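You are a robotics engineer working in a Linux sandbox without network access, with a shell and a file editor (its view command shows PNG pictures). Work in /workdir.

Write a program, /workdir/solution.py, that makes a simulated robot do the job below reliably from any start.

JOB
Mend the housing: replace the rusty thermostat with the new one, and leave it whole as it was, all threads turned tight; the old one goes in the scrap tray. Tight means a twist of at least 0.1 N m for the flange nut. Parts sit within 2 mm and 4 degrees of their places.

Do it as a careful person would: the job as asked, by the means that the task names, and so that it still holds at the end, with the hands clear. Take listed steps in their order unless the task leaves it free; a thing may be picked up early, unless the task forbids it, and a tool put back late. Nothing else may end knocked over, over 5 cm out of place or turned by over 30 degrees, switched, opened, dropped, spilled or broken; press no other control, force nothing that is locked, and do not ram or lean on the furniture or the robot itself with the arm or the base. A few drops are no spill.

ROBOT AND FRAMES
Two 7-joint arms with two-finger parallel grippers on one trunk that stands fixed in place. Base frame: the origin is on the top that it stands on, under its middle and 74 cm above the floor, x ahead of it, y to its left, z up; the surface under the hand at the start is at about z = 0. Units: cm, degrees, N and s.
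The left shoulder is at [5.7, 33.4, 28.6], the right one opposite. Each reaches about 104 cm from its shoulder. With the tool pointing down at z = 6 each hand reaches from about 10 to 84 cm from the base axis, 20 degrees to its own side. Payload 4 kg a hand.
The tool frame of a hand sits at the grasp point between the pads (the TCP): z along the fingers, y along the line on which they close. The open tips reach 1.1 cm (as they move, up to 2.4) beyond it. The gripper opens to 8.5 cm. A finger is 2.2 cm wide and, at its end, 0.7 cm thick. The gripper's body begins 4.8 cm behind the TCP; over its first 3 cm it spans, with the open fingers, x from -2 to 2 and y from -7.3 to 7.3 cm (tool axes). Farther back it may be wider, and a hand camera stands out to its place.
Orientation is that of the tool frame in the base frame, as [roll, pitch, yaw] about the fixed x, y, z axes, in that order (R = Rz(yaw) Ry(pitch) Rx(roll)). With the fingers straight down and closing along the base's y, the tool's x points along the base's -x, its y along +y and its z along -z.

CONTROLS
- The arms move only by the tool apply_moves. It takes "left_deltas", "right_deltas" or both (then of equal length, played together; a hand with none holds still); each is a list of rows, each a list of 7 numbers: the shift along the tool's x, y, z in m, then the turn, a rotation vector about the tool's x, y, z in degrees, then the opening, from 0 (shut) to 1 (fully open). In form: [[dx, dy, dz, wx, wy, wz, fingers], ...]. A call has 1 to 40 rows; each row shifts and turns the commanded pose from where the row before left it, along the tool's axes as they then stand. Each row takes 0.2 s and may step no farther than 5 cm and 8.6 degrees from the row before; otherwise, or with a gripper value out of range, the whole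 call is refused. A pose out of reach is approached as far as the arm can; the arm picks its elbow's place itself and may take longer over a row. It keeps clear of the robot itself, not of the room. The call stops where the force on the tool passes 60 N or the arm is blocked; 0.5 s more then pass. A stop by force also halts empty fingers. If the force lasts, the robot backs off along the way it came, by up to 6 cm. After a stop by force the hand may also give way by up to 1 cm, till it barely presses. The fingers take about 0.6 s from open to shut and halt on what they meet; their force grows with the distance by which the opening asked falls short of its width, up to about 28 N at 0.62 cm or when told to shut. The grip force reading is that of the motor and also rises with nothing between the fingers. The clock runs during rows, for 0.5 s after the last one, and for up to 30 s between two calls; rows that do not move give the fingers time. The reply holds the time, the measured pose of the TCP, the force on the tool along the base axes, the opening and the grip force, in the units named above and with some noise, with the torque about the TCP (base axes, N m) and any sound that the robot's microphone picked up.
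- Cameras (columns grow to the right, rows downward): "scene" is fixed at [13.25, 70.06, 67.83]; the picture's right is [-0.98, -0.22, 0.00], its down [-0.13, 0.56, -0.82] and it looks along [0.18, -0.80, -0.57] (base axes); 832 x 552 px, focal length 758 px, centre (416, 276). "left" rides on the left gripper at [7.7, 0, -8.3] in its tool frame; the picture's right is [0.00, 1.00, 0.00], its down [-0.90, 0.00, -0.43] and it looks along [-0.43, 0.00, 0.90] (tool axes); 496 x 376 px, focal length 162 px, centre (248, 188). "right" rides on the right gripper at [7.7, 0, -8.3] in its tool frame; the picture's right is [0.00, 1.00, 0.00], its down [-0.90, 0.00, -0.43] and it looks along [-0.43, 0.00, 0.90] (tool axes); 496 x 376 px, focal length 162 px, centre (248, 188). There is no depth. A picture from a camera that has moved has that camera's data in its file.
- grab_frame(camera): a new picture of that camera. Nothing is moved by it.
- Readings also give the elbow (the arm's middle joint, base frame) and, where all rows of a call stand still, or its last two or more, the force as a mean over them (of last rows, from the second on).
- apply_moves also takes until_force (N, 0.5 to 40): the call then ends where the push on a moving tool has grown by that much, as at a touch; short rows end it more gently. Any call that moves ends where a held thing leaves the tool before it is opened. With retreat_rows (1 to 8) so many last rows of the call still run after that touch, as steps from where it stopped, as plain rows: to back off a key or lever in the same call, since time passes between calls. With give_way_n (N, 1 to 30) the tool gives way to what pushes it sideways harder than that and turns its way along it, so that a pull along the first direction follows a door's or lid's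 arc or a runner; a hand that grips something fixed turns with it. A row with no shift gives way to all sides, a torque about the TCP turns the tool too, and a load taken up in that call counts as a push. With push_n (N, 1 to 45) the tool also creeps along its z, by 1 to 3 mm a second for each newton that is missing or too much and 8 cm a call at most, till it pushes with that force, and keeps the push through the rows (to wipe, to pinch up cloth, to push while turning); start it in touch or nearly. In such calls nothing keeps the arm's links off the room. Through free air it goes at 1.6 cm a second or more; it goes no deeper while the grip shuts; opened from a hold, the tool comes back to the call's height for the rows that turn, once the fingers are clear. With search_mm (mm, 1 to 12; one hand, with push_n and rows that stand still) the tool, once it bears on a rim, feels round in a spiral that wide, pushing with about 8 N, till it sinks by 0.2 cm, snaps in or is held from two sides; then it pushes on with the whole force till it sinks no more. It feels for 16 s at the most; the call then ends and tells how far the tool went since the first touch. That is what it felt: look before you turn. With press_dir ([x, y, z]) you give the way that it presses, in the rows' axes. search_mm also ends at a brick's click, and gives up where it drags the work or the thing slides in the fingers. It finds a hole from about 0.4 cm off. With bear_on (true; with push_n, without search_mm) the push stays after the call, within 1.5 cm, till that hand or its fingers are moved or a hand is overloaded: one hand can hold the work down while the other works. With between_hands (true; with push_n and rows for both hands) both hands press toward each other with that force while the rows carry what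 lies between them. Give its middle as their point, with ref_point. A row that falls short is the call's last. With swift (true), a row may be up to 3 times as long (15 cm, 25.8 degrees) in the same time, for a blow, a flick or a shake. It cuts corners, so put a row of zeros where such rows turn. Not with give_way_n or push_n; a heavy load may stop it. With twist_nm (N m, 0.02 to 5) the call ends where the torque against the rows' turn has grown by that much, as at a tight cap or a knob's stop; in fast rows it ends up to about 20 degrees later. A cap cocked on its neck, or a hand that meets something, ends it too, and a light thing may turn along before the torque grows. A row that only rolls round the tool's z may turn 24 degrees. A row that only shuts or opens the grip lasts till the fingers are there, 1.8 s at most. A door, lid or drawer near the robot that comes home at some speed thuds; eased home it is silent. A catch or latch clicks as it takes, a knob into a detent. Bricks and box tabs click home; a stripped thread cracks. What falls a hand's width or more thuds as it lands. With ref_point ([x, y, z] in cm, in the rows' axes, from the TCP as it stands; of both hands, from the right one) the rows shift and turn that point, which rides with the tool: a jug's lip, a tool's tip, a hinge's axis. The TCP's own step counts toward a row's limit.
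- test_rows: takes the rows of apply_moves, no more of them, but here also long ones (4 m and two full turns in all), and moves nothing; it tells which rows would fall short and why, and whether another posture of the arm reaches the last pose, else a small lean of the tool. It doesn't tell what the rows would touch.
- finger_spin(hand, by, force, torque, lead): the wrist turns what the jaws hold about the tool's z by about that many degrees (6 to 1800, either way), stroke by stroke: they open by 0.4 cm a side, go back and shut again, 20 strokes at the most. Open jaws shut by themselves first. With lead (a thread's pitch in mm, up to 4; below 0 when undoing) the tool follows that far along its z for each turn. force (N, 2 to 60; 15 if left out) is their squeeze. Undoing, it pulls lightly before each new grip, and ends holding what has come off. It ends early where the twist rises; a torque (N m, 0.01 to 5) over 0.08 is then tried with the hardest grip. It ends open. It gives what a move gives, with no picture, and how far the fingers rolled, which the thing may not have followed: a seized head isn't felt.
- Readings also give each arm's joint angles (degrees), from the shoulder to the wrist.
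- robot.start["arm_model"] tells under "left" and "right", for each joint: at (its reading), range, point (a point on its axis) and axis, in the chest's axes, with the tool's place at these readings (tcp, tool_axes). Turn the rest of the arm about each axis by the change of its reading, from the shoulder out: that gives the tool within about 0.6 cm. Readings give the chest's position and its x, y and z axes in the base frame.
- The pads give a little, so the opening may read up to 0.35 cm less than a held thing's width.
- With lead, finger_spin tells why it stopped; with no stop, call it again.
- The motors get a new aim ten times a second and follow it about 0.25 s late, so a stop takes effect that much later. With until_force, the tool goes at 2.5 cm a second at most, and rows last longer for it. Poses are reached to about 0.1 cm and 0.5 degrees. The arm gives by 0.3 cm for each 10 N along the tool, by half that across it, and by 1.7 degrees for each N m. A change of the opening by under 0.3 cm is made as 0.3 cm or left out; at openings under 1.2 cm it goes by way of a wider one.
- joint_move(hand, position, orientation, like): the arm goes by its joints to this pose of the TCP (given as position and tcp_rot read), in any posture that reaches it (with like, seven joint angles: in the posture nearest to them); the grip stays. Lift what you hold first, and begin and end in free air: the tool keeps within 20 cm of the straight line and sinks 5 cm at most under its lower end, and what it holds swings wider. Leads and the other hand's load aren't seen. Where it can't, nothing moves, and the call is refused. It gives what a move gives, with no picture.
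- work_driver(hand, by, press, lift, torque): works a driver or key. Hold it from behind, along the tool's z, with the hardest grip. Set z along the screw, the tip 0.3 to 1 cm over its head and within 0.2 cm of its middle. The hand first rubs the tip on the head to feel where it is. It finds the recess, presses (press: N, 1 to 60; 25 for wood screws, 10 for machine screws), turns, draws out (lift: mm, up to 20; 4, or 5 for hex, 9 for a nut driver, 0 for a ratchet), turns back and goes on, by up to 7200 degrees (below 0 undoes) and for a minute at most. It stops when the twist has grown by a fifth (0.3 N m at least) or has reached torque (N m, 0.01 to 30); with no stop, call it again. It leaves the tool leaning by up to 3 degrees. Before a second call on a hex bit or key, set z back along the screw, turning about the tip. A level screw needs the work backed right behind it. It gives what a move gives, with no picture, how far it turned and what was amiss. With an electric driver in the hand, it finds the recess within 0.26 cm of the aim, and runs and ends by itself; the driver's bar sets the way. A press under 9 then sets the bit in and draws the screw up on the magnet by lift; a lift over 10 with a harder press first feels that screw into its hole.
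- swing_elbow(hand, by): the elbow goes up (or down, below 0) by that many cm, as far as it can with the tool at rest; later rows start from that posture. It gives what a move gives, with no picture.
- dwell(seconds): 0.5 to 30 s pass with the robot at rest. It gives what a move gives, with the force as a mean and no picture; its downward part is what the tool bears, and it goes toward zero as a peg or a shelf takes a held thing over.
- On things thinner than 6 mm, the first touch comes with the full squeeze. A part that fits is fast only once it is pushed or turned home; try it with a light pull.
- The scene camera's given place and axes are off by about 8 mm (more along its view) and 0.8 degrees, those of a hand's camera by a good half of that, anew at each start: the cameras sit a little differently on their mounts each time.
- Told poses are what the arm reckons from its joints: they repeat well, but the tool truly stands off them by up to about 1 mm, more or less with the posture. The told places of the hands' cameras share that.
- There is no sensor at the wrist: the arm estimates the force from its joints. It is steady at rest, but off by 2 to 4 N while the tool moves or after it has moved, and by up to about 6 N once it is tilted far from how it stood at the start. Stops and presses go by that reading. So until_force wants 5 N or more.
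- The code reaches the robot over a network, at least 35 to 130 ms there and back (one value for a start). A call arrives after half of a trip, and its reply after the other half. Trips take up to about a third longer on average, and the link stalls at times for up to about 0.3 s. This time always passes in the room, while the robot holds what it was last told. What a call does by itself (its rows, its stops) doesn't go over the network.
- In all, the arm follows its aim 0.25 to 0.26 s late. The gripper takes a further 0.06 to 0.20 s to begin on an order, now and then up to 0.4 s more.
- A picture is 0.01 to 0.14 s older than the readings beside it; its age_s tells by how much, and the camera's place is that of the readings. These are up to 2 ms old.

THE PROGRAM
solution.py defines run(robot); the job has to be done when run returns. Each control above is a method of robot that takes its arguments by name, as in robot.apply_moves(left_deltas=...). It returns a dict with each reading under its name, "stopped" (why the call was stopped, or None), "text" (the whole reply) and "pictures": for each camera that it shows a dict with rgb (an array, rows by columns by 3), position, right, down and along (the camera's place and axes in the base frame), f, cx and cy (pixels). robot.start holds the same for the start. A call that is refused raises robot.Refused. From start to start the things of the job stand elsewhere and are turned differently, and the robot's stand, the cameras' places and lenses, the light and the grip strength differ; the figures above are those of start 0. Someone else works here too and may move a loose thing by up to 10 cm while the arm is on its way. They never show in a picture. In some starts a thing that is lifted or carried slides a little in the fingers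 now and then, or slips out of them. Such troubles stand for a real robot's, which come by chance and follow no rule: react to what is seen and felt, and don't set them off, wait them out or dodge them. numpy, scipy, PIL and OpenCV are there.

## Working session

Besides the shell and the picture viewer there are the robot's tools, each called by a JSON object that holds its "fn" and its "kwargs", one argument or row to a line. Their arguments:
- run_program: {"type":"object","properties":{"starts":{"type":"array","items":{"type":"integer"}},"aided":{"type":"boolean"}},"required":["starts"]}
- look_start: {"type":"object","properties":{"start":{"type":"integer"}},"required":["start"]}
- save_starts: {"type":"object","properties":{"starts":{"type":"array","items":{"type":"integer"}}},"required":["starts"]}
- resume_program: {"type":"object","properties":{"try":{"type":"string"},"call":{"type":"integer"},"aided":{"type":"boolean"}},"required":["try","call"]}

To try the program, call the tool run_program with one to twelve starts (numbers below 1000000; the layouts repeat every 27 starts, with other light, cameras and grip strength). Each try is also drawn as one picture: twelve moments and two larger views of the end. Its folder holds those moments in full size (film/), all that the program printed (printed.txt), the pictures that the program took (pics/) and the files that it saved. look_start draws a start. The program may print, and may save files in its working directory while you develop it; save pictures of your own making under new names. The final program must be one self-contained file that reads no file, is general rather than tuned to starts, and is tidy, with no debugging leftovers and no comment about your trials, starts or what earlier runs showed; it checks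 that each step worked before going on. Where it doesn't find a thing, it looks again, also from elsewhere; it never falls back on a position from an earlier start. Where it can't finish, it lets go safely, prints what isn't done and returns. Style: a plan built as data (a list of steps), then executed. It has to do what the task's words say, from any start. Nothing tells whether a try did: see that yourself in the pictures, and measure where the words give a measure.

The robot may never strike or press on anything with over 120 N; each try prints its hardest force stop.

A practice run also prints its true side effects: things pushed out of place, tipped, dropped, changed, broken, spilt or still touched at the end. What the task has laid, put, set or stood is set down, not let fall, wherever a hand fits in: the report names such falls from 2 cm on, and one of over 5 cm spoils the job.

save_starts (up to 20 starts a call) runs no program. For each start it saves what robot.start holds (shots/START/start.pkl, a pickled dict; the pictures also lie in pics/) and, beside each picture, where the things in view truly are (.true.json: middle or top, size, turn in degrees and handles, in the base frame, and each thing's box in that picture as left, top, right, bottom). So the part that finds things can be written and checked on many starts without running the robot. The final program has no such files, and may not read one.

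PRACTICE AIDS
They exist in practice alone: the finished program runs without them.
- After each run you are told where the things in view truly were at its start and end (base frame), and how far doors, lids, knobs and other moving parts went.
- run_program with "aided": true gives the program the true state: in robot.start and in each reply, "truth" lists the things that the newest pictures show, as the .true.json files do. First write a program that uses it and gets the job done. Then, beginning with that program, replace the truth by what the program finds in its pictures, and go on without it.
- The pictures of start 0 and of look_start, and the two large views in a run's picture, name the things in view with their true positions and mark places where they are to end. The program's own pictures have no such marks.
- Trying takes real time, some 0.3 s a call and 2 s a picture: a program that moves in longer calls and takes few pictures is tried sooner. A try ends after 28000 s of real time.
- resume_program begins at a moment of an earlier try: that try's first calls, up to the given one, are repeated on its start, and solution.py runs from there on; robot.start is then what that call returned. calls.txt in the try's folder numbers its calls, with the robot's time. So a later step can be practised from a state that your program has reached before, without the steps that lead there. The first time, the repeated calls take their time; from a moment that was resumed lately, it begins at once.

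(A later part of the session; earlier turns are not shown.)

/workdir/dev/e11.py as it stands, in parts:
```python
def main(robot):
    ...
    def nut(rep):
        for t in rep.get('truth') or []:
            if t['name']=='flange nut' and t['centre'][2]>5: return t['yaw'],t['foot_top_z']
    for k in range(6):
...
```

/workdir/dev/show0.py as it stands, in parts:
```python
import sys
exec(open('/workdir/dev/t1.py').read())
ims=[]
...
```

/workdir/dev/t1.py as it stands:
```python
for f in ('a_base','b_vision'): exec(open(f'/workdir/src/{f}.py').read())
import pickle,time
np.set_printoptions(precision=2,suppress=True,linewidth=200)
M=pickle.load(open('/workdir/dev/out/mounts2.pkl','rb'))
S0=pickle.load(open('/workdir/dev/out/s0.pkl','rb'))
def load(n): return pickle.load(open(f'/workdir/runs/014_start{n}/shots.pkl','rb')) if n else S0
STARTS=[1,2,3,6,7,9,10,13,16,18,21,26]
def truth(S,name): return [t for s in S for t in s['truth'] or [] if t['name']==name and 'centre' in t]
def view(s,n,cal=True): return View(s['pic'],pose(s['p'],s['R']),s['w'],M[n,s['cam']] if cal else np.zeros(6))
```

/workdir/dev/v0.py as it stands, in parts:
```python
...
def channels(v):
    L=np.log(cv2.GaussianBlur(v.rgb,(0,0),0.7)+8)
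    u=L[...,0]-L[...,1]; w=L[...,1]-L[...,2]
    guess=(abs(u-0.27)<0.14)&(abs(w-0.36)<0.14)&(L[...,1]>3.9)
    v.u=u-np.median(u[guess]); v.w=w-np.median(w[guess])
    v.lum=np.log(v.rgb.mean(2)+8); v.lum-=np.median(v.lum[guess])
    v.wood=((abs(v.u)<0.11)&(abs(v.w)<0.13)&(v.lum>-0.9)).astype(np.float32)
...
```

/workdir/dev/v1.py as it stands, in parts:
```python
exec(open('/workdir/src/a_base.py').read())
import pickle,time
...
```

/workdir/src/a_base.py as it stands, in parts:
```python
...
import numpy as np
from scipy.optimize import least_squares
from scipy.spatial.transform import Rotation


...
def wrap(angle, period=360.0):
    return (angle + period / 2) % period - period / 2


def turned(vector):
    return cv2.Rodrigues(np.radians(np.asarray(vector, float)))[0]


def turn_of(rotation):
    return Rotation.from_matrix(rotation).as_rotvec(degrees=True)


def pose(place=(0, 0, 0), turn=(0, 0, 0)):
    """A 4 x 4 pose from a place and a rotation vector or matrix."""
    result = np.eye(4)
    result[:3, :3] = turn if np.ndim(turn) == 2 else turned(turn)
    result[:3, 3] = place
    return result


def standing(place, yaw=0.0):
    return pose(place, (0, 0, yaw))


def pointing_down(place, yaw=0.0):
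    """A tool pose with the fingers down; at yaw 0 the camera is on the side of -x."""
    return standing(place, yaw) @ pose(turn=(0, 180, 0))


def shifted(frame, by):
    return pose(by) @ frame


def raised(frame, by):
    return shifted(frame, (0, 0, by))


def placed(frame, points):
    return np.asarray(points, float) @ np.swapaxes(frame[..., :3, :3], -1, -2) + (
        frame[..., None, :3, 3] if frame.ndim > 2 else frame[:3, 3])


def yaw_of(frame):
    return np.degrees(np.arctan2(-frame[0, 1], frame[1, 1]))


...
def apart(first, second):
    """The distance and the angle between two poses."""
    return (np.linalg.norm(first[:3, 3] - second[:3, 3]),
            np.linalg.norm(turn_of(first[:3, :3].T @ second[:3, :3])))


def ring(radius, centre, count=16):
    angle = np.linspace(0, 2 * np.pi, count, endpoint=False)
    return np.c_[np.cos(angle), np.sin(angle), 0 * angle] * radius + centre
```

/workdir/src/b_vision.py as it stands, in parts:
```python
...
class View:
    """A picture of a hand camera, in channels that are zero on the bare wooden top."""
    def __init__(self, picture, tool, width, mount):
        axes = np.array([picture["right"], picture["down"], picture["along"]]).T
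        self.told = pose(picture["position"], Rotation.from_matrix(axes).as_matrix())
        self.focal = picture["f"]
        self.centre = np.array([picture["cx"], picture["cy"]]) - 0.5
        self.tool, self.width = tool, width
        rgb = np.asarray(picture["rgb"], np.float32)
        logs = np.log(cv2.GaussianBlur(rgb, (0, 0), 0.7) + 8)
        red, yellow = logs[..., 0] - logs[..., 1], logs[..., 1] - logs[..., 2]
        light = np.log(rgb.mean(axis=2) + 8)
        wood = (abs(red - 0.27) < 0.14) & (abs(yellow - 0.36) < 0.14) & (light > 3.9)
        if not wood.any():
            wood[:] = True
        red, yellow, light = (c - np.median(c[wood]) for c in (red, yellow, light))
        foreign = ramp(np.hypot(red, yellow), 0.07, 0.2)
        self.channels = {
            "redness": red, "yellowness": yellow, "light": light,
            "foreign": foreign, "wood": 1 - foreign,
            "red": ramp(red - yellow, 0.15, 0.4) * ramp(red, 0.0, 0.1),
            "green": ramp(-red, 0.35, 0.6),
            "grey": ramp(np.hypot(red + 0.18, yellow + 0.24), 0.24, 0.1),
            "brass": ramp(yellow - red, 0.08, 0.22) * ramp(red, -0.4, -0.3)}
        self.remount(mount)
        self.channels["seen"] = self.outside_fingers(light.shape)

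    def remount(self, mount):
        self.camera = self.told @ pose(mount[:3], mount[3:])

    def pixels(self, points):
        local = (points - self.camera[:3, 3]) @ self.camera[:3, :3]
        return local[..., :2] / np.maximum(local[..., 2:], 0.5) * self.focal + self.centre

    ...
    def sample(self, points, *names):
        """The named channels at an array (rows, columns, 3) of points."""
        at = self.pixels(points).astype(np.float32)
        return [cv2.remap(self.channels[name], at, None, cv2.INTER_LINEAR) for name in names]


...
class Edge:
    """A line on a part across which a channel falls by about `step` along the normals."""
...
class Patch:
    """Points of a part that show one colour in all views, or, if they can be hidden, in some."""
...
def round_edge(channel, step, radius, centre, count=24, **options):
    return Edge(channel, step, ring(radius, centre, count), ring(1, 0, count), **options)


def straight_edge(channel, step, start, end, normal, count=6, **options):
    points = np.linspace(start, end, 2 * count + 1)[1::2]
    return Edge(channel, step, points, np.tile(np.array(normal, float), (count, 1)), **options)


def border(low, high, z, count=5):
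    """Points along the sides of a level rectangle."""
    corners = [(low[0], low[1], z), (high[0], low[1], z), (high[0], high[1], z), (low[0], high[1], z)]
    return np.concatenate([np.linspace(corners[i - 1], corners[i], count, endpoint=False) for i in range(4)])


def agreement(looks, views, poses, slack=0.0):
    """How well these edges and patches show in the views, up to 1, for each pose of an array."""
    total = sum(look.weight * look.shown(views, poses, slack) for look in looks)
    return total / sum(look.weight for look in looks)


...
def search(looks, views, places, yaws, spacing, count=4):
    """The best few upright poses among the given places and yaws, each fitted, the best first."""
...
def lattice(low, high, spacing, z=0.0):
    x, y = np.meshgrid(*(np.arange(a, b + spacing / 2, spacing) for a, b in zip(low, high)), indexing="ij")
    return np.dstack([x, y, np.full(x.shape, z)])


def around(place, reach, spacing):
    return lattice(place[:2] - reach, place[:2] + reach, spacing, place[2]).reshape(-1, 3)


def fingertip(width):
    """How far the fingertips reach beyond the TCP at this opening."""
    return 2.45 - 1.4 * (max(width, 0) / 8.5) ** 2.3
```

View /workdir/dev/s1.png

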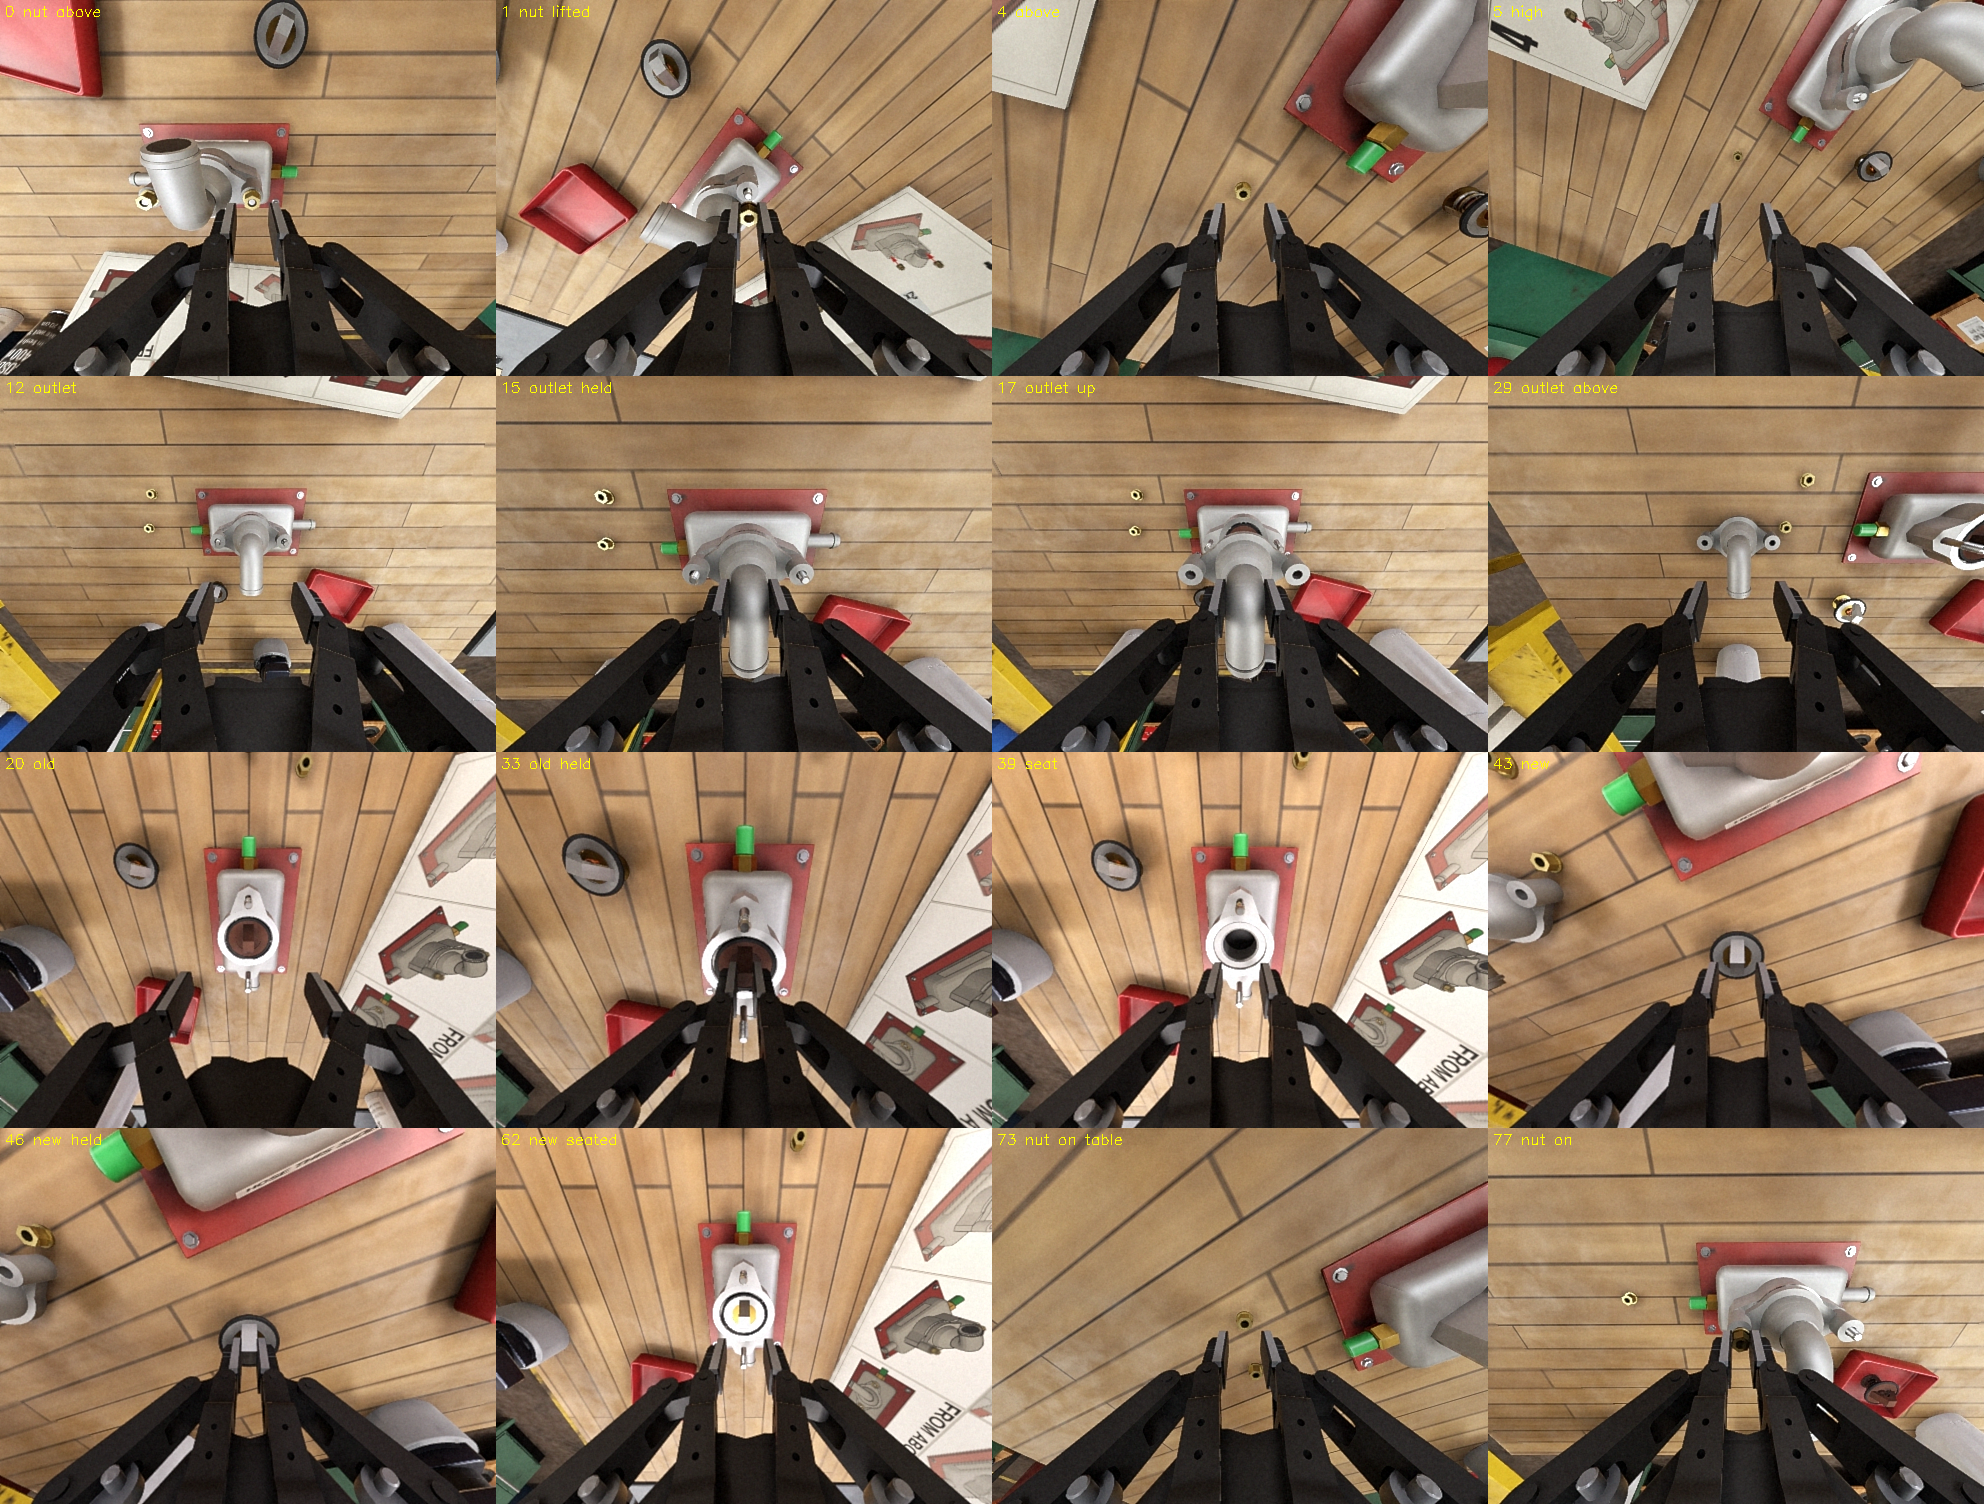

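```bash
cd /workdir && cat > dev/t2.py <<'E'
exec(open('/workdir/dev/t1.py').read())
def tile(v,img,F,half,px=300,label=''):
    t=np.linspace(-half,half,px); A,B=np.meshgrid(t,-t)
    P=placed(F,np.dstack([A,B,0*A]))
    at=v.pixels(P).astype(np.float32)
    im=cv2.remap(img,at,None,cv2.INTER_LINEAR)
    return im
T=[]
for i in (2,3,4,5,10,11,73,74,75,76,1,7):
    s=S0[i]; v=view(s,0)
    tt=min(truth([s],'flange nut'),key=lambda t:np.linalg.norm(np.array(t['centre'][:2])-s['p'][:2]))
    F=standing((*tt['centre'][:2],tt['foot_top_z'][1]),yaw_of(v.tool)-90)
    col=[tile(v,np.asarray(s['pic']['rgb'])[...,::-1].copy(),F,2,160)]
    for ch,k,o in (('light',80,160),('redness',300,128),('yellowness',300,128),('brass',255,0),('foreign',255,0)):
        col.append(cv2.cvtColor(np.clip(tile(v,v.channels[ch],F,2,160)*k+o,0,255).astype(np.uint8),cv2.COLOR_GRAY2BGR))
    cv2.putText(col[0],str(i),(3,14),0,0.5,(0,255,255),1)
    T.append(np.vstack(col))
cv2.imwrite('/workdir/dev/s1.png',np.hstack(T))
E
python3 dev/t2.py
```

```text
(no output)
```

View /workdir/dev/s1.png

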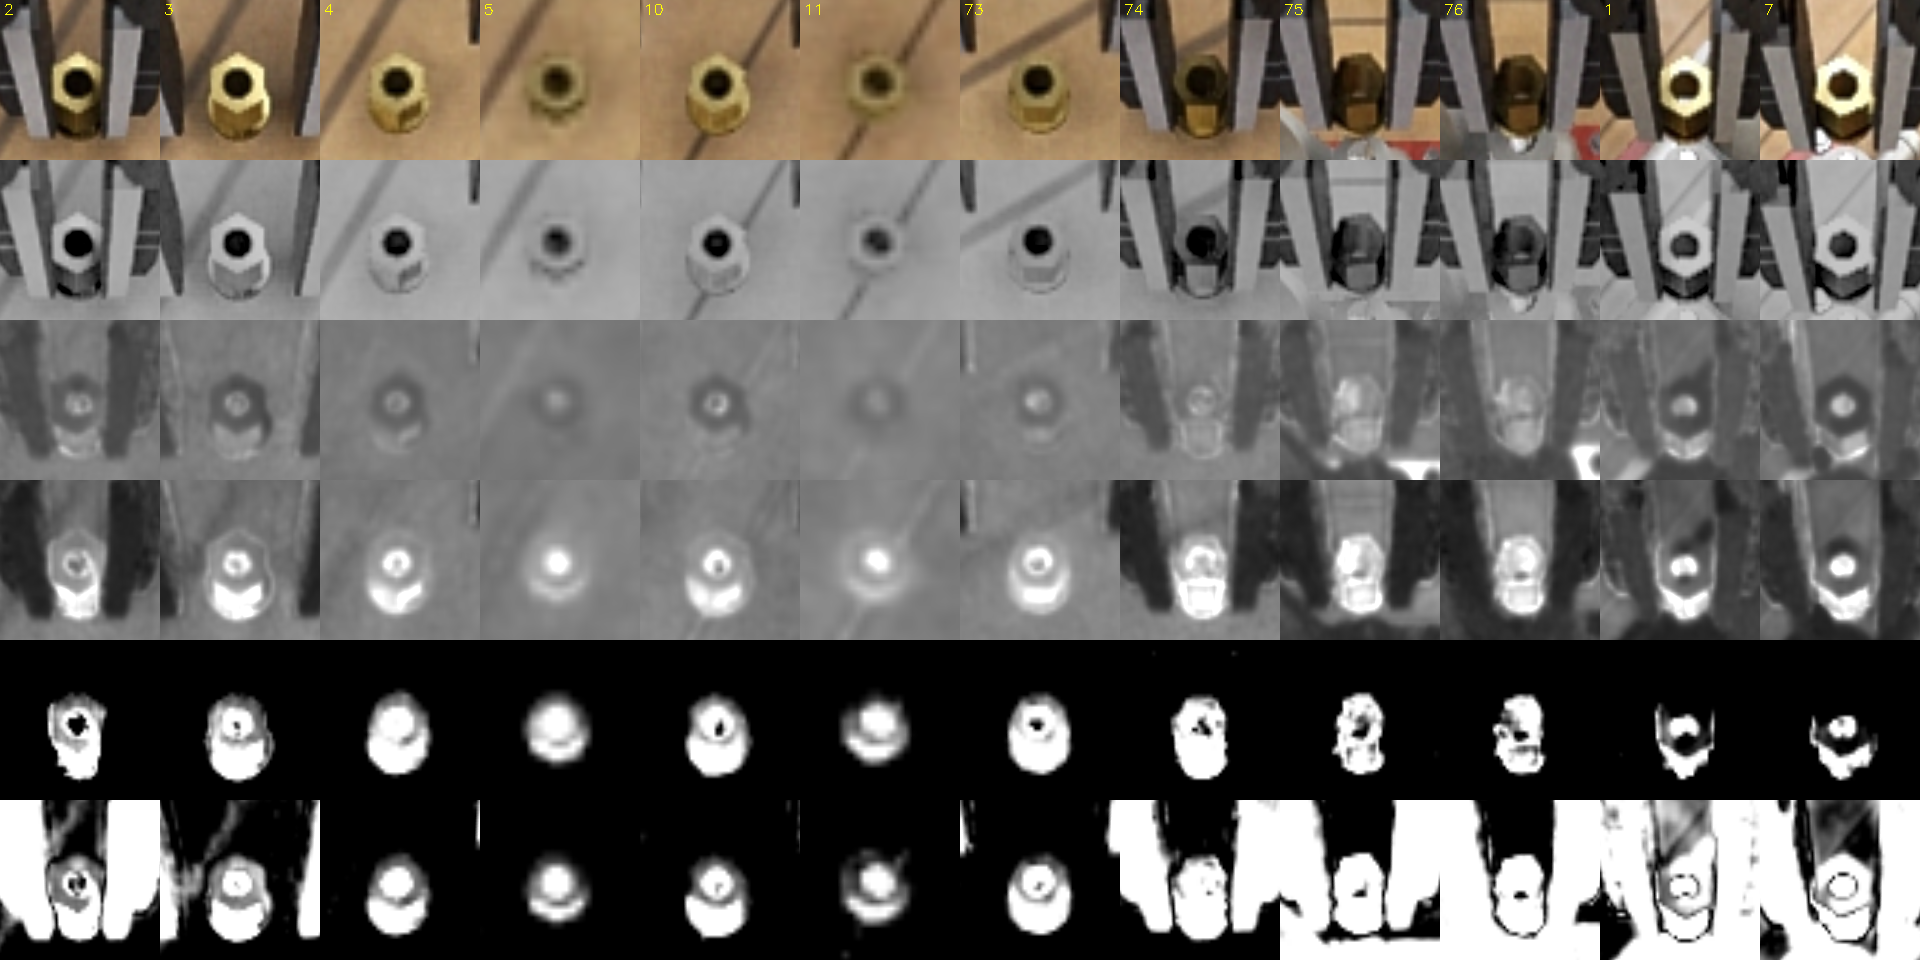

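```bash
cd /workdir && cat > src/c_parts.py <<'E'


# ---------------------------------------------------------------- the parts

def block(low, high, spacing=0.2):
    """Points that fill a box."""
    spans = [np.linspace(a, b, int(np.ceil(abs(b - a) / spacing)) + 1) for a, b in zip(low, high)]
    return np.stack(np.meshgrid(*spans), axis=-1).reshape(-1, 3)


def cone(start, end, radius, end_radius=None, spacing=0.2):
    """Points that fill a round body between two places."""
    along = np.subtract(end, start)
    length, end_radius = np.linalg.norm(along), end_radius or radius
    wide = max(radius, end_radius)
    points = block((-wide, -wide, 0), (wide, wide, length), spacing)
    inside = np.hypot(*points[:, :2].T) <= np.interp(points[:, 2], (0, length), (radius, end_radius)) + 0.01
    return Rotation.align_vectors([along], [(0, 0, 1)])[0].apply(points[inside]) + start


def upright_cone(low, high, radius, top_radius=None, y=0.0):
    return cone((0, y, low), (0, y, high), radius, top_radius)


def outline(channel, step, corners, count=6, **options):
    """The sides of a level polygon whose corners run anticlockwise."""
    sides = [straight_edge(channel, step, corners[i - 1], corner,
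                           np.cross(corner - corners[i - 1], (0, 0, 1)) / np.linalg.norm(corner - corners[i - 1]),
                           count) for i, corner in enumerate(corners)]
    return Edge(channel, step, np.concatenate([side.points for side in sides]),
                np.concatenate([side.normals for side in sides]), **options)


@dataclass
class Kind:
    """A kind of part, in a frame at the middle of its foot."""
    pieces: list
    looks: list
    turn_looks: list = field(default_factory=list)
    period: float = 360.0
    grip_height: float = 0.0
    grip_width: float = 0.0
    open_width: float = 0.0

    def __post_init__(self):
        self.solid = np.concatenate(self.pieces)


STUD_Y, STUD_TOP, NECK_TOP, BOSS_HEIGHT, SEAT_Z, TRAY_FLOOR = 4.8, 10.7, 7.5, 2.4, 4.7, 0.4
BOLTS = [(x, y, 0.55) for x in (5.88, -4.87) for y in (8.87, -8.87)]
STUD_ENDS = [(0, y, STUD_TOP) for y in (STUD_Y, -STUD_Y)]
ARCH = [(-1.9, 3.0), (-0.6, 4.6), (0.6, 4.6), (1.9, 3.0)]

HOUSING = Kind(
    pieces=[block((-6, -10, 0), (7, 10, 0.5)), block((-3.75, -7.3, 0.5), (4.7, 7.3, 4)),
            upright_cone(4, NECK_TOP, 3.45), block((-1.2, -6, 4), (1.2, 6, NECK_TOP)),
            *(upright_cone(NECK_TOP, STUD_TOP, 0.4, y=y) for y in (STUD_Y, -STUD_Y)),
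            cone((0, 7.3, 2.3), (0, 11.3, 2.3), 1.0), cone((0.85, -7.3, 2.3), (0.85, -11.9, 2.3), 1.0)],
    looks=[Patch("red", border((-5.4, -9.4), (6.4, 9.4), 0.4), hideable=True),
           Patch("wood", border((-7, -11), (8, 11), 0), 0.5, hideable=True),
           Patch("grey", np.r_[border((-3, -6.5), (4, 6.5), 3, 4), np.linspace((0, 0, 8), (0, 0, 14), 3),
                               np.linspace((-1, 0, 14), (-5, 0, 14), 4)]),
           Patch("green", ring(0.3, (0, 10.6, 2.3), 4), 0.5, hideable=True)])

TRAY = Kind(
    pieces=[block((-7, -5.5, 0), (7, 5.5, TRAY_FLOOR)),
            *(block((-7, side * 5.1, 0), (7, side * 5.5, 3)) for side in (1, -1)),
            *(block((side * 6.6, -5.5, 0), (side * 7, 5.5, 3)) for side in (1, -1))],
    looks=[Patch("red", border((-6.5, -5), (6.5, 5), 1.5)), Patch("foreign", border((-4, -3), (4, 3), 0.5, 3), 0.5),
           Patch("wood", border((-7.6, -6.1), (7.6, 6.1), 1.5), hideable=True),
           outline("redness", 0.3, border((-7, -5.5), (7, 5.5), 3, 1), reach=1.0)],
    period=180)

NUT = Kind(
    pieces=[upright_cone(0, 0.2, 0.85), upright_cone(0.2, 1.1, 0.75)],
    looks=[round_edge("brass", 0.7, 0.75, (0, 0, 0.55), 12, reach=0.6),
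           Patch("brass", ring(0.35, (0, 0, 0.55), 6), 0.5),
           round_edge("light", -0.8, 0.38, (0, 0, 1.1), 16)],
    turn_looks=[outline("redness", -0.08, ring(0.75, (0, 0, 1.1), 6), 4, reach=0.08)],
    period=60, grip_height=2.85, grip_width=1.28, open_width=2.6)

OUTLET = Kind(
    pieces=[upright_cone(0, 0.6, 3.45), upright_cone(0.6, 2, 2.8), upright_cone(2, 4, 2.8, 1.5),
            upright_cone(4, 5.5, 1.5), cone((0, 0, 5.2), (-1.3, 0, 6.5), 1.5), cone((-1, 0, 6.5), (-5.85, 0, 6.5), 1.6),
            *(upright_cone(0, BOSS_HEIGHT, 1.1, y=y) for y in (STUD_Y, -STUD_Y))],
    looks=[Patch("grey", np.r_[ring(2.2, (0, 0, 2), 8), np.linspace((0, -5, 1.5), (0, 5, 1.5), 6),
                               np.linspace((-1, 0, 6.5), (-5.3, 0, 6.5), 6)]),
           *(straight_edge("grey", 0.7, (-1.5, side * 1.5, 6.5), (-5.5, side * 1.5, 6.5), (0, side, 0),
                           reach=0.8, weight=0.25) for side in (1, -1)),
           *(round_edge("light", -0.6, 0.45, (0, y, BOSS_HEIGHT), 16, weight=0.75) for y in (STUD_Y, -STUD_Y))],
    grip_height=6.7, grip_width=3.0, open_width=5.1)

THERMOSTAT = Kind(
    pieces=[upright_cone(0, 2.45, 1.6), upright_cone(2.45, 2.8, 2.7),
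            np.concatenate([block((-x, -0.6, z), (x, 0.6, z)) for x, z in np.linspace((1.95, 2.8), (0.6, 4.6), 10)])],
    looks=[round_edge("light", 0.6, 2.39, (0, 0, 2.8), 32), round_edge("light", -0.6, 2.68, (0, 0, 2.7), 32, weight=0.5),
           round_edge("foreign", 0.7, 2.7, (0, 0, 2.7), 16, reach=0.7)],
    turn_looks=[*(straight_edge("light", 0.25, (a[0], side * 0.6, a[1]), (b[0], side * 0.6, b[1]), (0, side, 0),
                                signed=False) for side in (1, -1) for a, b in zip(ARCH, ARCH[1:])),
                *(straight_edge("light", 0.25, (side * 0.6, -0.6, 4.6), (side * 0.6, 0.6, 4.6), (side, 0, 0),
                                signed=False) for side in (1, -1))],
    period=180, grip_height=5.75, grip_width=1.2, open_width=3.0)


def best_turn(kind, views, frame):
    """The pose turned about its own axis to where the part's flats show best."""
    if not kind.turn_looks:
        return frame
    poses = frame @ np.array([pose(turn=(0, 0, yaw)) for yaw in np.arange(0, kind.period, 2.0)])
    return poses[agreement(kind.turn_looks, views, poses).argmax()]
E
cat > dev/t3.py <<'E'
exec(open('/workdir/dev/t1.py').read()); exec(open('/workdir/src/c_parts.py').read())
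print([len(k.solid) for k in (HOUSING,TRAY,NUT,OUTLET,THERMOSTAT)])
for i in (2,3,4,5,10,11,73,74,75,76,1,7,12,29):
    s=S0[i]; v=view(s,0)
    tt=min(truth([s],'flange nut'),key=lambda t:np.linalg.norm(np.array(t['centre'][:2])-s['p'][:2]))
    c=np.array((*tt['centre'][:2],tt['foot_top_z'][0]))
    t=time.time(); r=search(NUT.looks,[v],around(c+0.13,5,0.4),[0],0.4,3); F=best_turn(NUT,[v],r[0][0])
    print(i,s['tag'],F[:3,3]-c,[round(float(x[1]),2) for x in r],round(wrap(yaw_of(F)-tt['yaw']+90,60)),f'{time.time()-t:.2f}s')
for i in (12,13,15,16,17,18,27,28,29,63,64,65,72,43):
    s=S0[i]; v=view(s,0); tt=truth([s],'water outlet')[0]
    c=np.array((*tt['centre'][:2],tt['foot_top_z'][0]))+(1.2,0,0)
    t=time.time(); r=search(OUTLET.looks,[v],around(c+0.13,4,0.7),np.arange(0,360,10),0.7,3); F=r[0][0]
    G,sc=fit(OUTLET.looks,[v],standing(c+0.1),(0.2,0.2,0.4,0,0,1))
    print(i,s['tag'],F[:3,3]-c,round(yaw_of(F),1),[round(float(x[1]),2) for x in r],'| free z',G[:3,3]-c,round(yaw_of(G),1),round(sc,2),f'{time.time()-t:.2f}s')
for n in STARTS:
    S=load(n); V=[view(s,n) for s in S[3:] if s['tag'] in('over','cal')]; tt=truth(S,'scrap tray')[0]
    r=search(TRAY.looks,[V[i] for i in (0,1,2,5,13,16)],lattice((5,-45),(58,55),2).reshape(-1,3),np.arange(0,180,20),2,2)
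    print(f"{n} T {r[0][0][:2,3]-tt['centre'][:2]} {wrap(yaw_of(r[0][0])-tt['yaw'],180):.1f} {r[0][1]:.2f} {r[1][1]:.2f}")
E
python3 dev/t3.py
```

```text
[126003, 28184, 430, 24217, 5466]
2 down [ 0.08 -0.09  0.13] [0.64, 0.21, 0.09] 4 0.04s
3 let go [ 0.05 -0.15  0.13] [0.77, 0.77, 0.09] 2 0.04s
4 above [ 0.06 -0.26  0.13] [0.83, 0.83, 0.1] 0 0.03s
5 high [-0.01 -0.15  0.13] [0.82, 0.11, 0.1] 12 0.03s
10 above [ 6.13 -2.23  0.13] [0.86, 0.82, 0.82] 1 0.03s
11 high [-0.01 -0.17  0.13] [0.77, 0.12, 0.1] 3 0.03s
73 nut on table [ 0.17 -0.16  0.13] [0.8, 0.8, 0.66] -2 0.04s
74 nut held [ 0.03 -0.09  0.13] [0.63, 0.58, 0.13] 20 0.03s
75 nut over [ 0.04 -0.42  0.13] [0.45, 0.45, 0.36] 13 0.03s
76 nut over [0.45 0.27 0.13] [0.39, 0.38, 0.23] 13 0.03s
1 nut lifted [-0.23  0.2   0.13] [0.71, 0.42, 0.36] -8 0.03s
7 nut lifted [-0.34  0.11  0.13] [0.76, 0.38, 0.2] 23 0.03s
12 outlet [-0.02 -0.17  0.13] [0.77, 0.35, 0.11] -10 0.04s
29 outlet above [0.03 0.14 0.13] [0.81, 0.4, 0.18] -13 0.04s
12 outlet [-0.06  0.11  0.13] 2.9 [0.7, 0.48, 0.46] | free z [0.18 0.03 0.09] 0.5 0.68 0.12s
13 outlet [0.2  0.08 0.13] 0.6 [0.63, 0.51, 0.48] | free z [ 0.21  0.02 -0.01] -0.2 0.64 0.10s
15 outlet held [ 0.44 -1.99  0.13] -131.1 [0.53, 0.5, 0.5] | free z [-0.09  0.16  0.21] 2.4 0.57 0.11s
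16 outlet up [ 0.21 -0.01  0.13] -0.1 [0.86, 0.61, 0.59] | free z [ 0.11 -0.03 -0.05] -0.0 0.87 0.09s
17 outlet up [ 1.79 -0.37  0.13] 158.7 [0.61, 0.52, 0.51] | free z [-0.05  0.02 -0.19] 0.0 0.85 0.10s
18 outlet away [0.05 0.06 0.13] 179.9 [0.79, 0.61, 0.45] | free z [ 0.    0.07 -0.06] -0.0 0.82 0.10s
27 outlet down [0.18 0.09 0.13] -0.2 [0.88, 0.51, 0.45] | free z [ 0.01  0.09 -0.16] 0.0 0.88 0.09s
28 outlet let go [0.19 0.07 0.13] -0.0 [0.97, 0.54, 0.49] | free z [ 0.05  0.08 -0.15] 0.2 0.97 0.09s
29 outlet above [0.15 0.07 0.13] 0.1 [0.97, 0.58, 0.52] | free z [ 0.07  0.06 -0.14] 0.1 0.98 0.10s
63 outlet up [0.22 0.08 0.13] 0.3 [0.88, 0.45, 0.4] | free z [ 0.07 -0.   -0.15] 0.6 0.9 0.10s
64 outlet over [1.84 0.26 0.13] -159.8 [0.64, 0.53, 0.49] | free z [ 0.05 -0.1  -0.15] 0.7 0.87 0.11s
65 outlet over [1.56 0.24 0.13] -162.9 [0.68, 0.6, 0.58] | free z [ 0.05 -0.05 -0.12] 0.7 0.89 0.10s
72 outlet on [-0.13  0.15  0.13] 3.4 [0.71, 0.49, 0.46] | free z [-0.11  0.15  0.18] 3.4 0.71 0.11s
43 new [-2.58 -1.08  0.13] 32.0 [0.41, 0.33, 0.31] | free z [-0.29  0.69 -0.74] 6.1 0.42 0.10s
1 T [0.59 0.44] 3.3 0.71 0.52
2 T [0.22 0.69] 0.1 0.74 0.74
3 T [0.48 0.53] -0.3 0.73 0.73
6 T [0.54 0.5 ] -0.4 0.70 0.55
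7 T [-0.    0.52] 0.2 0.77 0.54
9 T [0.54 0.57] -1.1 0.70 0.70
10 T [0.11 0.66] 1.0 0.75 0.53
13 T [0.7  0.55] -0.2 0.72 0.72
16 T [-0.23  0.52] -0.6 0.78 0.78
18 T [0.67 0.28] 0.0 0.66 0.52
21 T [0.46 0.55] -0.5 0.75 0.75
26 T [0.18 0.53] 1.0 0.81 0.81
```

```bash
cd /workdir && cat >> src/c_parts.py <<'E'


def dark_spot(view, channel, centre, inner, outer, reach):
    """The place, level with `centre`, where the channel is lowest against its surroundings."""
    for half, spacing in ((reach, 0.1), (0.12, 0.015)):
        places = around(centre, half, spacing)[:, None]
        (outside,), (inside,) = (view.sample(places + ring(radius, 0), channel) for radius in (outer, inner))
        contrast = np.tanh((outside - inside) / 0.5)
        scores = contrast.mean(axis=1) - 0.5 * contrast.std(axis=1)
        centre = places[scores.argmax(), 0]
    return centre, scores.max()


def calibrate(views, housing):
    """The camera's mount and the housing's pose that put the bolts and studs where the views show them."""
    marks = [*((bolt, "redness", 0.4, 0.95, 0.4) for bolt in BOLTS),
             *((end, "yellowness", 0.15, 0.55, 0.2) for end in STUD_ENDS)]

    def misses(unknowns):
        for view in views:
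            view.remount(unknowns[:6])
        frame = standing((*unknowns[6:8], 0), unknowns[8])
        return np.r_[np.ravel([view.pixels(placed(frame, mark)) - pixel for view, mark, pixel in sightings]),
                     0.2 * unknowns[:6]]

    unknowns = np.r_[np.zeros(6), housing[:2, 3], yaw_of(housing)]
    for reach, scale in ((1.3, 1.5), (0.4, 0.4)):
        sightings = []
        for view, (mark, channel, inner, outer, least) in product(views, marks):
            place, score = dark_spot(view, channel, placed(housing, mark), inner, outer, reach)
            if score > least:
                sightings.append((view, mark, view.pixels(place)))
        unknowns = least_squares(misses, unknowns, loss="cauchy", f_scale=scale).x
        housing = standing((*unknowns[6:8], 0), unknowns[8])
        matched = (np.linalg.norm(misses(unknowns)[:-6].reshape(-1, 2), axis=1) < 1).sum()
    if matched < 2 * len(views):
        raise Trouble("the bolts and studs of the housing don't show clearly")
    return unknowns[:6], housing
E
python3 - <<'E'
import re
p='/workdir/src/a_base.py'
s=open(p).read()
s=s.replace('''from scipy.optimize import least_squares
from scipy.spatial.transform import Rotation
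''','''from scipy.ndimage import maximum_filter1d
from scipy.optimize import least_squares
from scipy.spatial.transform import Rotation


class Trouble(Exception):
    """A step went wrong in a way that another attempt may mend."""
''')
s=s.replace('''def ring(radius''','''def between(start, end, count):
    """Evenly spaced poses after `start`, up to `end`."""
    shift, turn = end[:3, 3] - start[:3, 3], turn_of(start[:3, :3].T @ end[:3, :3])
    return [pose(start[:3, 3] + share * shift, start[:3, :3] @ turned(share * turn))
            for share in np.linspace(0, 1, count + 1)[1:]]


def ring(radius''')
open(p,'w').write(s)
E
cat > src/d_arm.py <<'E'


# ---------------------------------------------------------------- the arms

FULL_WIDTH, ROW_TURN, MOST_ROWS, TOUCH = 8.5, 8.0, 40, 6.0
EASY_JOINTS = np.array([(-140, 140), (-110, 110), (-90, 90), (28, 141), (-140, 140), (8, 112), (-165, 165)])


def gripper_solid(width):
    """Points of the fingers, the palm, the camera and the wrist in the tool's frame."""
    pad, tip = width / 2, fingertip(width)
    finger = np.concatenate([block((-1.1, pad, tip - 0.9), (1.1, pad + 0.75, tip), 0.4),
                             block((-1.1, pad, tip - 3.8), (1.1, pad + 1.3, tip - 0.9), 0.6),
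                             block((-2, pad, -6), (2, pad + 3.1, tip - 4.1), 1.0),
                             block((-2, 0, -8), (2, 6 + 0.15 * width, -5.2), 1.0)])
    return np.concatenate([finger, finger * (1, -1, 1), block((3, -2.3, -11), (10.8, 2.3, -7.2), 1.2),
                           block((4, -4.5, -21), (8, 4.5, -16), 2.0),
                           *(ring(5, (0, 0, z), 20) for z in np.arange(-36, -8, 2))])


class Arm:
    """One arm: its readings, its reach and its moves."""

    def __init__(self, robot, side):
        self.robot, self.side, self.sign = robot, side, 1 if side == "left" else -1
        model = robot.start["arm_model"][side]
        points = np.array([*model["point"], model["tcp"]]) + robot.start["chest position"]
        self.shoulder = np.r_[points[0, :2], points[1, 2]]
        self.links = np.linalg.norm(np.diff(points[1::2], axis=0), axis=1)
        self.mount, self.trim = np.zeros(6), np.zeros(3)
        self.load, self.grip, self.unreached = None, None, []
        self.read(robot.start)
        self.opening = FULL_WIDTH

    def read(self, reply):
        place, turn, self.joints, self.force, self.width = (
            np.array(reply[f"{self.side}_{name}"], float)
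            for name in ("position", "tcp_rot", "joint angles", "force", "gripper_width"))
        self.tool = pose(place + self.trim, Rotation.from_euler("xyz", turn, degrees=True).as_matrix())
        self.stopped = reply["stopped"] or ""

    def look(self):
        reply = self.robot.grab_frame(camera=self.side)
        picture = reply["pictures"][self.side]
        return View({**picture, "position": picture["position"] + self.trim}, self.tool, self.width, self.mount)

    def bearing(self, place):
        return np.degrees(np.arctan2(place[1] - self.shoulder[1], place[0] - self.shoulder[0]))

    def facing(self, place, yaw=0.0):
        """The tool pointing down, at this yaw from the middle of the wrist's range."""
        return pointing_down(place, self.bearing(place) + 180 + yaw)

    def posture(self, tool):
        """The joint angles that reach a tool pose with the elbow up."""
        upper, fore, hand = self.links
        wrist = tool[:3, 3] - hand * tool[:3, 2]
        span, bearing = wrist - self.shoulder, self.bearing(wrist)
        elbow = np.arccos(np.clip((span @ span - upper ** 2 - fore ** 2) / (2 * upper * fore), -1, 1))
        rise = np.arctan2(np.hypot(*span[:2]), span[2]) - np.arctan2(fore * np.sin(elbow), upper + fore * np.cos(elbow))
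        rest = (turned((0, 0, bearing)) @ turned((0, np.degrees(rise + elbow), 0))).T @ tool[:3, :3]
        swivel, bend, roll = np.degrees([np.arctan2(rest[1, 2], rest[0, 2]), np.arccos(np.clip(rest[2, 2], -1, 1)),
                                         np.arctan2(rest[2, 1], -rest[2, 0])])
        return np.array([-self.sign * bearing, np.degrees(rise), 0, np.degrees(elbow), self.sign * swivel, bend,
                         wrap(180 + self.sign * roll)])

    def strain(self, tool):
        """Near zero where the arm reaches a pose with ease, infinite where it doesn't reach it."""
        used = abs(self.posture(tool) - EASY_JOINTS.mean(axis=1)) / (np.ptp(EASY_JOINTS, axis=1) / 2)
        failures = sum(distance < 6 and angle < 25 for distance, angle in (apart(tool, u) for u in self.unreached))
        return np.inf if used.max() > 1 else 4 * (used ** 6).sum() + 10 * failures

    def arc(self, end, stride, samples):
        """Poses round the arm's base from the tool to `end`, so many to a row, turning the way the wrist can."""
        start = self.tool
        bearing, radii = self.bearing(start[:3, 3]), [np.hypot(*(p[:2, 3] - self.shoulder[:2])) for p in (start, end)]
        sweep = self.bearing(end[:3, 3]) - bearing
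        turn = start[:3, :3].T @ turned((0, 0, -sweep)) @ end[:3, :3]
        needed = self.sign * (self.posture(end)[6] - self.joints[6])
        roll = needed + wrap(np.degrees(np.arctan2(turn[1, 0] - turn[0, 1], turn[0, 0] + turn[1, 1])) - needed)
        lean = turn_of(turn @ turned((0, 0, -roll)))
        rows = max(1.1 * apart(start, end)[0] / stride, (abs(sweep - roll) + np.linalg.norm(lean)) / (ROW_TURN - 0.2), 1)
        poses = []
        for share in np.linspace(0, 1, int(np.ceil(rows)) * samples + 1):
            place = turned((0, 0, bearing + share * sweep)) @ (np.interp(share, (0, 1), radii), 0, 0) + self.shoulder
            poses.append(pose((*place[:2], np.interp(share, (0, 1), (start[2, 3], end[2, 3]))),
                              turned((0, 0, share * sweep)) @ start[:3, :3] @ turned(share * lean)
                              @ turned((0, 0, share * roll))))
        return np.array(poses)

    def rows(self, poses, stride):
        rows, last = [], self.tool
        for target in poses:
            distance, angle = apart(last, target)
            for step in between(last, target, int(np.ceil(max(distance / stride, angle / ROW_TURN, 1)))):
                change = np.linalg.inv(last) @ step
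                rows.append([*change[:3, 3] / 100, *turn_of(change[:3, :3]), self.opening / FULL_WIDTH])
                last = step
        return rows

    def send(self, rows, **options):
        for at in range(0, len(rows), MOST_ROWS):
            part = np.array(rows[at:at + MOST_ROWS], float).tolist()
            self.read(self.robot.apply_moves(**{f"{self.side}_deltas": part}, **options))
            if self.load and (self.width < 0.6 or "left the tool" in self.stopped):
                lost, self.load = self.load, None
                lost.pose, lost.known = self.tool @ self.grip, False
                raise Trouble(f"the {lost.name} slipped out")
            if self.stopped:
                return

    def go(self, *poses, stride=4.8, **options):
        self.send(self.rows(poses, stride), **options)
        distance, angle = apart(self.tool, poses[-1])
        if distance > 0.8 or angle > 4:
            self.unreached.append(poses[-1])
            raise Trouble(f"the {self.side} hand didn't arrive: {self.stopped or 'out of reach'}")

    def settle(self, target):
        """Go to a pose close by and trim away what is left."""
        for _ in range(4):
            distance, angle = apart(self.tool, target)
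            if distance > 0.035 or angle > 0.3:
                self.go(target, stride=1.5)

    def feel(self, by, stride):
        """Move by a shift in base axes till something resists; tells whether it did."""
        self.send(self.rows([shifted(self.tool, by)], stride), until_force=TOUCH)
        return bool(self.stopped)

    def open_to(self, width):
        self.opening = min(width, FULL_WIDTH)
        self.send([[0, 0, 0, 0, 0, 0, self.opening / FULL_WIDTH]] * 2)

    def spin(self, **options):
        self.read(self.robot.finger_spin(hand=self.side, **options))
        self.opening = self.width

    def straighten(self, target):
        """Go by the joints to a pose in free air, with the elbow up."""
        turn = Rotation.from_matrix(target[:3, :3]).as_euler("xyz", degrees=True)
        self.read(self.robot.joint_move(hand=self.side, position=target[:3, 3].tolist(), orientation=turn.tolist(),
                                        like=self.posture(target).tolist()))
E
cat > src/e_bench.py <<'E'


# ---------------------------------------------------------------- the bench

CELL, MAP_LOW, MAP_HIGH = 0.2, np.array([-16, -84]), np.array([88, 84])
CELLS = lattice(MAP_LOW, MAP_HIGH, CELL)
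HIGH, TALLEST, COLUMN = 34.0, 28.0, 6.0


def cells_of(points):
    index = np.clip(np.round((points[..., :2] - MAP_LOW) / CELL).astype(int), 0, np.array(CELLS.shape[:2]) - 1)
    return index[..., 0], index[..., 1]


def disc(radius):
    return cv2.getStructuringElement(cv2.MORPH_ELLIPSE, (2 * round(radius / CELL) + 1,) * 2)


def depth_in(mask):
    return cv2.distanceTransform(mask.astype(np.uint8), cv2.DIST_L2, 5) * CELL


def shortfall(relief, tools, solid):
    """How far each tool pose must rise for the solid that it carries to clear the relief."""
    points = placed(tools, solid)
    return (relief[cells_of(points)] - points[..., 2]).max(axis=-1)


@dataclass(eq=False)
class Thing:
    """A part on the bench; `home` is its place in the housing, if it has one."""
    name: str
    kind: Kind
    home: np.ndarray = None
    fitted: bool = False
    pose: np.ndarray = None
    known: bool = False


class Bench:
    """What stands where, and the ways of the arms between it."""

    def __init__(self, robot, things):
        self.arms = [Arm(robot, side) for side in ("right", "left")]
        self.things = {thing.name: thing for thing in things}
        self.housing = self.things["housing"]
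        self.bare = np.zeros(CELLS.shape[:2], bool)

    def relief(self, margin, without=()):
        """The height of what stands on each cell; what was never seen as bare top counts as a steep heap."""
        heights = np.zeros(self.bare.shape, np.float32)
        for thing in self.things.values():
            if thing.pose is not None and thing not in without:
                points = placed(thing.pose, thing.kind.solid)
                np.maximum.at(heights, cells_of(points), points[:, 2])
        bare = cv2.morphologyEx(self.bare.astype(np.uint8), cv2.MORPH_CLOSE, disc(0.6))
        heights = np.maximum(heights, np.minimum(4 * depth_in(cv2.morphologyEx(bare, cv2.MORPH_OPEN, disc(0.8)) == 0), TALLEST))
        for foot in ((0, 0), *(arm.shoulder[:2] for arm in self.arms)):
            heights[np.linalg.norm(CELLS[..., :2] - foot, axis=2) < COLUMN] = 60
        return cv2.dilate(heights, disc(margin))

    def note(self, thing, frame):
        thing.pose, thing.known = frame, True
        footprint = np.zeros(self.bare.shape, np.uint8)
        footprint[cells_of(placed(frame, thing.kind.solid))] = 1
        self.bare |= cv2.dilate(footprint, disc(2.0)) > 0

    def look(self, arm):
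        view = arm.look()
        wood, seen = view.sample(CELLS, "wood", "seen")
        ahead = (CELLS - view.camera[:3, 3]) @ view.camera[:3, 2] > 2
        self.bare |= (wood * seen > 0.7) & ahead
        return view

    def travel(self, arm, target):
        """Take the tool over everything in the way to the target, or as near above it as is clear."""
        for other in self.arms:
            if other is not arm:
                self.park(other)
        self.cross(arm, target)

    def cross(self, arm, target):
        stride, margin, gap = (2.0, 0.6, 1.2) if arm.load else (4.5, 1.2, 1.5)
        solid = np.r_[gripper_solid(arm.width), gripper_solid(arm.opening if not arm.load else arm.width)]
        way = arm.arc(target, stride, 4)
        if arm.load:
            solid = np.r_[solid, placed(arm.grip, arm.load.kind.solid[::7])]
            way[1:-1, 2, 3] = min(way[0, 2, 3], way[-1, 2, 3])
        floor = way[:, 2, 3] + np.maximum(shortfall(self.relief(margin, [arm.load]), way, solid) + gap, 0)
        hump = np.minimum(np.maximum.accumulate(floor), np.maximum.accumulate(floor[::-1])[::-1])
        if hump.max() > HIGH + 8:
            arm.unreached.append(target)
            raise Trouble(f"the {arm.side} hand has no free way")
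        way[:, 2, 3] = maximum_filter1d(hump, 9)
        rise = way[0, 2, 3] - arm.tool[2, 3]
        if rise > 0.2:
            arm.go(way[0], stride=stride * 0.6)
        arm.go(*way[4::4])
        drop = arm.tool[2, 3] - floor[-1]
        if drop > 0.3:
            arm.go(raised(way[-1], floor[-1] - way[-1, 2, 3]), stride=stride * 0.6)

    def look_from(self, arm, target):
        self.travel(arm, target)
        return self.look(arm)

    def park(self, arm):
        rest = arm.facing(arm.shoulder * (1, 1, 0) + (24, 32 * arm.sign, HIGH))
        if apart(arm.tool, rest)[0] > 3:
            self.cross(arm, raised(arm.tool, HIGH - arm.tool[2, 3]))
            self.cross(arm, rest)
            if abs(arm.joints[2]) > 25:
                arm.straighten(rest)

    def switch_cost(self, arm):
        """Calling up the arm that is farther from the housing costs a little."""
        return 3.0 * (arm is max(self.arms, key=lambda each: apart(each.tool, self.housing.pose)[0]))

    def view_over(self, place, height, yaw=0.0):
        """A picture from above a place, by the arm that gets there best."""
        options = [(arm, arm.facing((*place[:2], height), yaw)) for arm in self.arms]
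        arm, tool = min(options, key=lambda option: option[0].strain(option[1]) + self.switch_cost(option[0]))
        if arm.strain(tool) == np.inf:
            return None
        return self.look_from(arm, tool)

    def free_places(self, thing, room, count=6):
        """Places on the bare top with room round them, the nearest to the thing first."""
        places = around(self.housing.pose[:3, 3], 36, 1.0)
        space = depth_in(self.relief(0.2, [thing]) < 0.05)[cells_of(places)]
        reach = np.array([np.linalg.norm(places[:, :2] - arm.shoulder[:2], axis=1) for arm in self.arms])
        costs = np.linalg.norm(places - thing.pose[:3, 3] * (1, 1, 0), axis=1) + 4 * np.maximum(room - space, 0)
        costs[(space < 0.7 * room) | (abs(reach - 46).min(axis=0) > 17)] = np.inf
        found = []
        while len(found) < count and costs.min() < np.inf:
            found.append(places[costs.argmin()])
            costs[np.linalg.norm(places - found[-1], axis=1) < 4] = np.inf
        return found
E
```

```text
(no output)
```

```bash
cd /workdir && grep -h -A2 SPIN runs/0{10,11,12,13}_start0/printed.txt | cut -c1-260 | head -70; cat dev/e9.py | tail -15
```

```text
        if off>0.2: R.go([36,6,11.5],step=0.3)
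    R.go(grip=0.35); R.go([36,6,16]); tr(R.pic('new seated'),'new'); R.go([36,6,22]); R.go([36,-22,26])
    L.go([34,33,16],down(180),grip=0.6); L.go([33.98,33.03,6.7]); L.go(grip=0,still=2); L.go([34,33,20],step=2); tr(L.pic('outlet up'),'outlet')
    L.go([36,6,20]); L.pic('outlet over')
    if L.w<0.5: return
    for off in (0.35,0.2,0.1):
        L.go([36+off,6,18.2]); tr(L.pic('outlet over'),'outlet')
        L.go([36+off,6,15.5],step=0.15,until_force=6); tr(L.pic('outlet in'),'outlet')
        if off>0.15: L.go([36,6,18.2],step=0.3)
    L.go([36,6,13.5],step=0.15,until_force=8); tr(L.pic('outlet in'),'outlet')
    L.go(grip=0.6); L.go([36,6,22]); tr(L.pic('outlet on'),'outlet','new')
    L.go([42.1,24,20],down(150),grip=0.3); L.go([42.1,24,6]); L.pic('nut on table'); L.go([42.1,24,2.85]); L.go(grip=0,still=2); tr(L.pic('nut held'),'nut')
    L.go([42.1,24,16]); L.go([36,10.8,16],down(180)); tr(L.pic('nut over'),'nut'); L.go([36,10.8,14.2]); tr(L.pic('nut over'),'nut')
    if L.w<0.5: return
    L.go([36,10.8,13],step=0.1,until_force=6);  tr(L.pic('nut on'),'nut')
```

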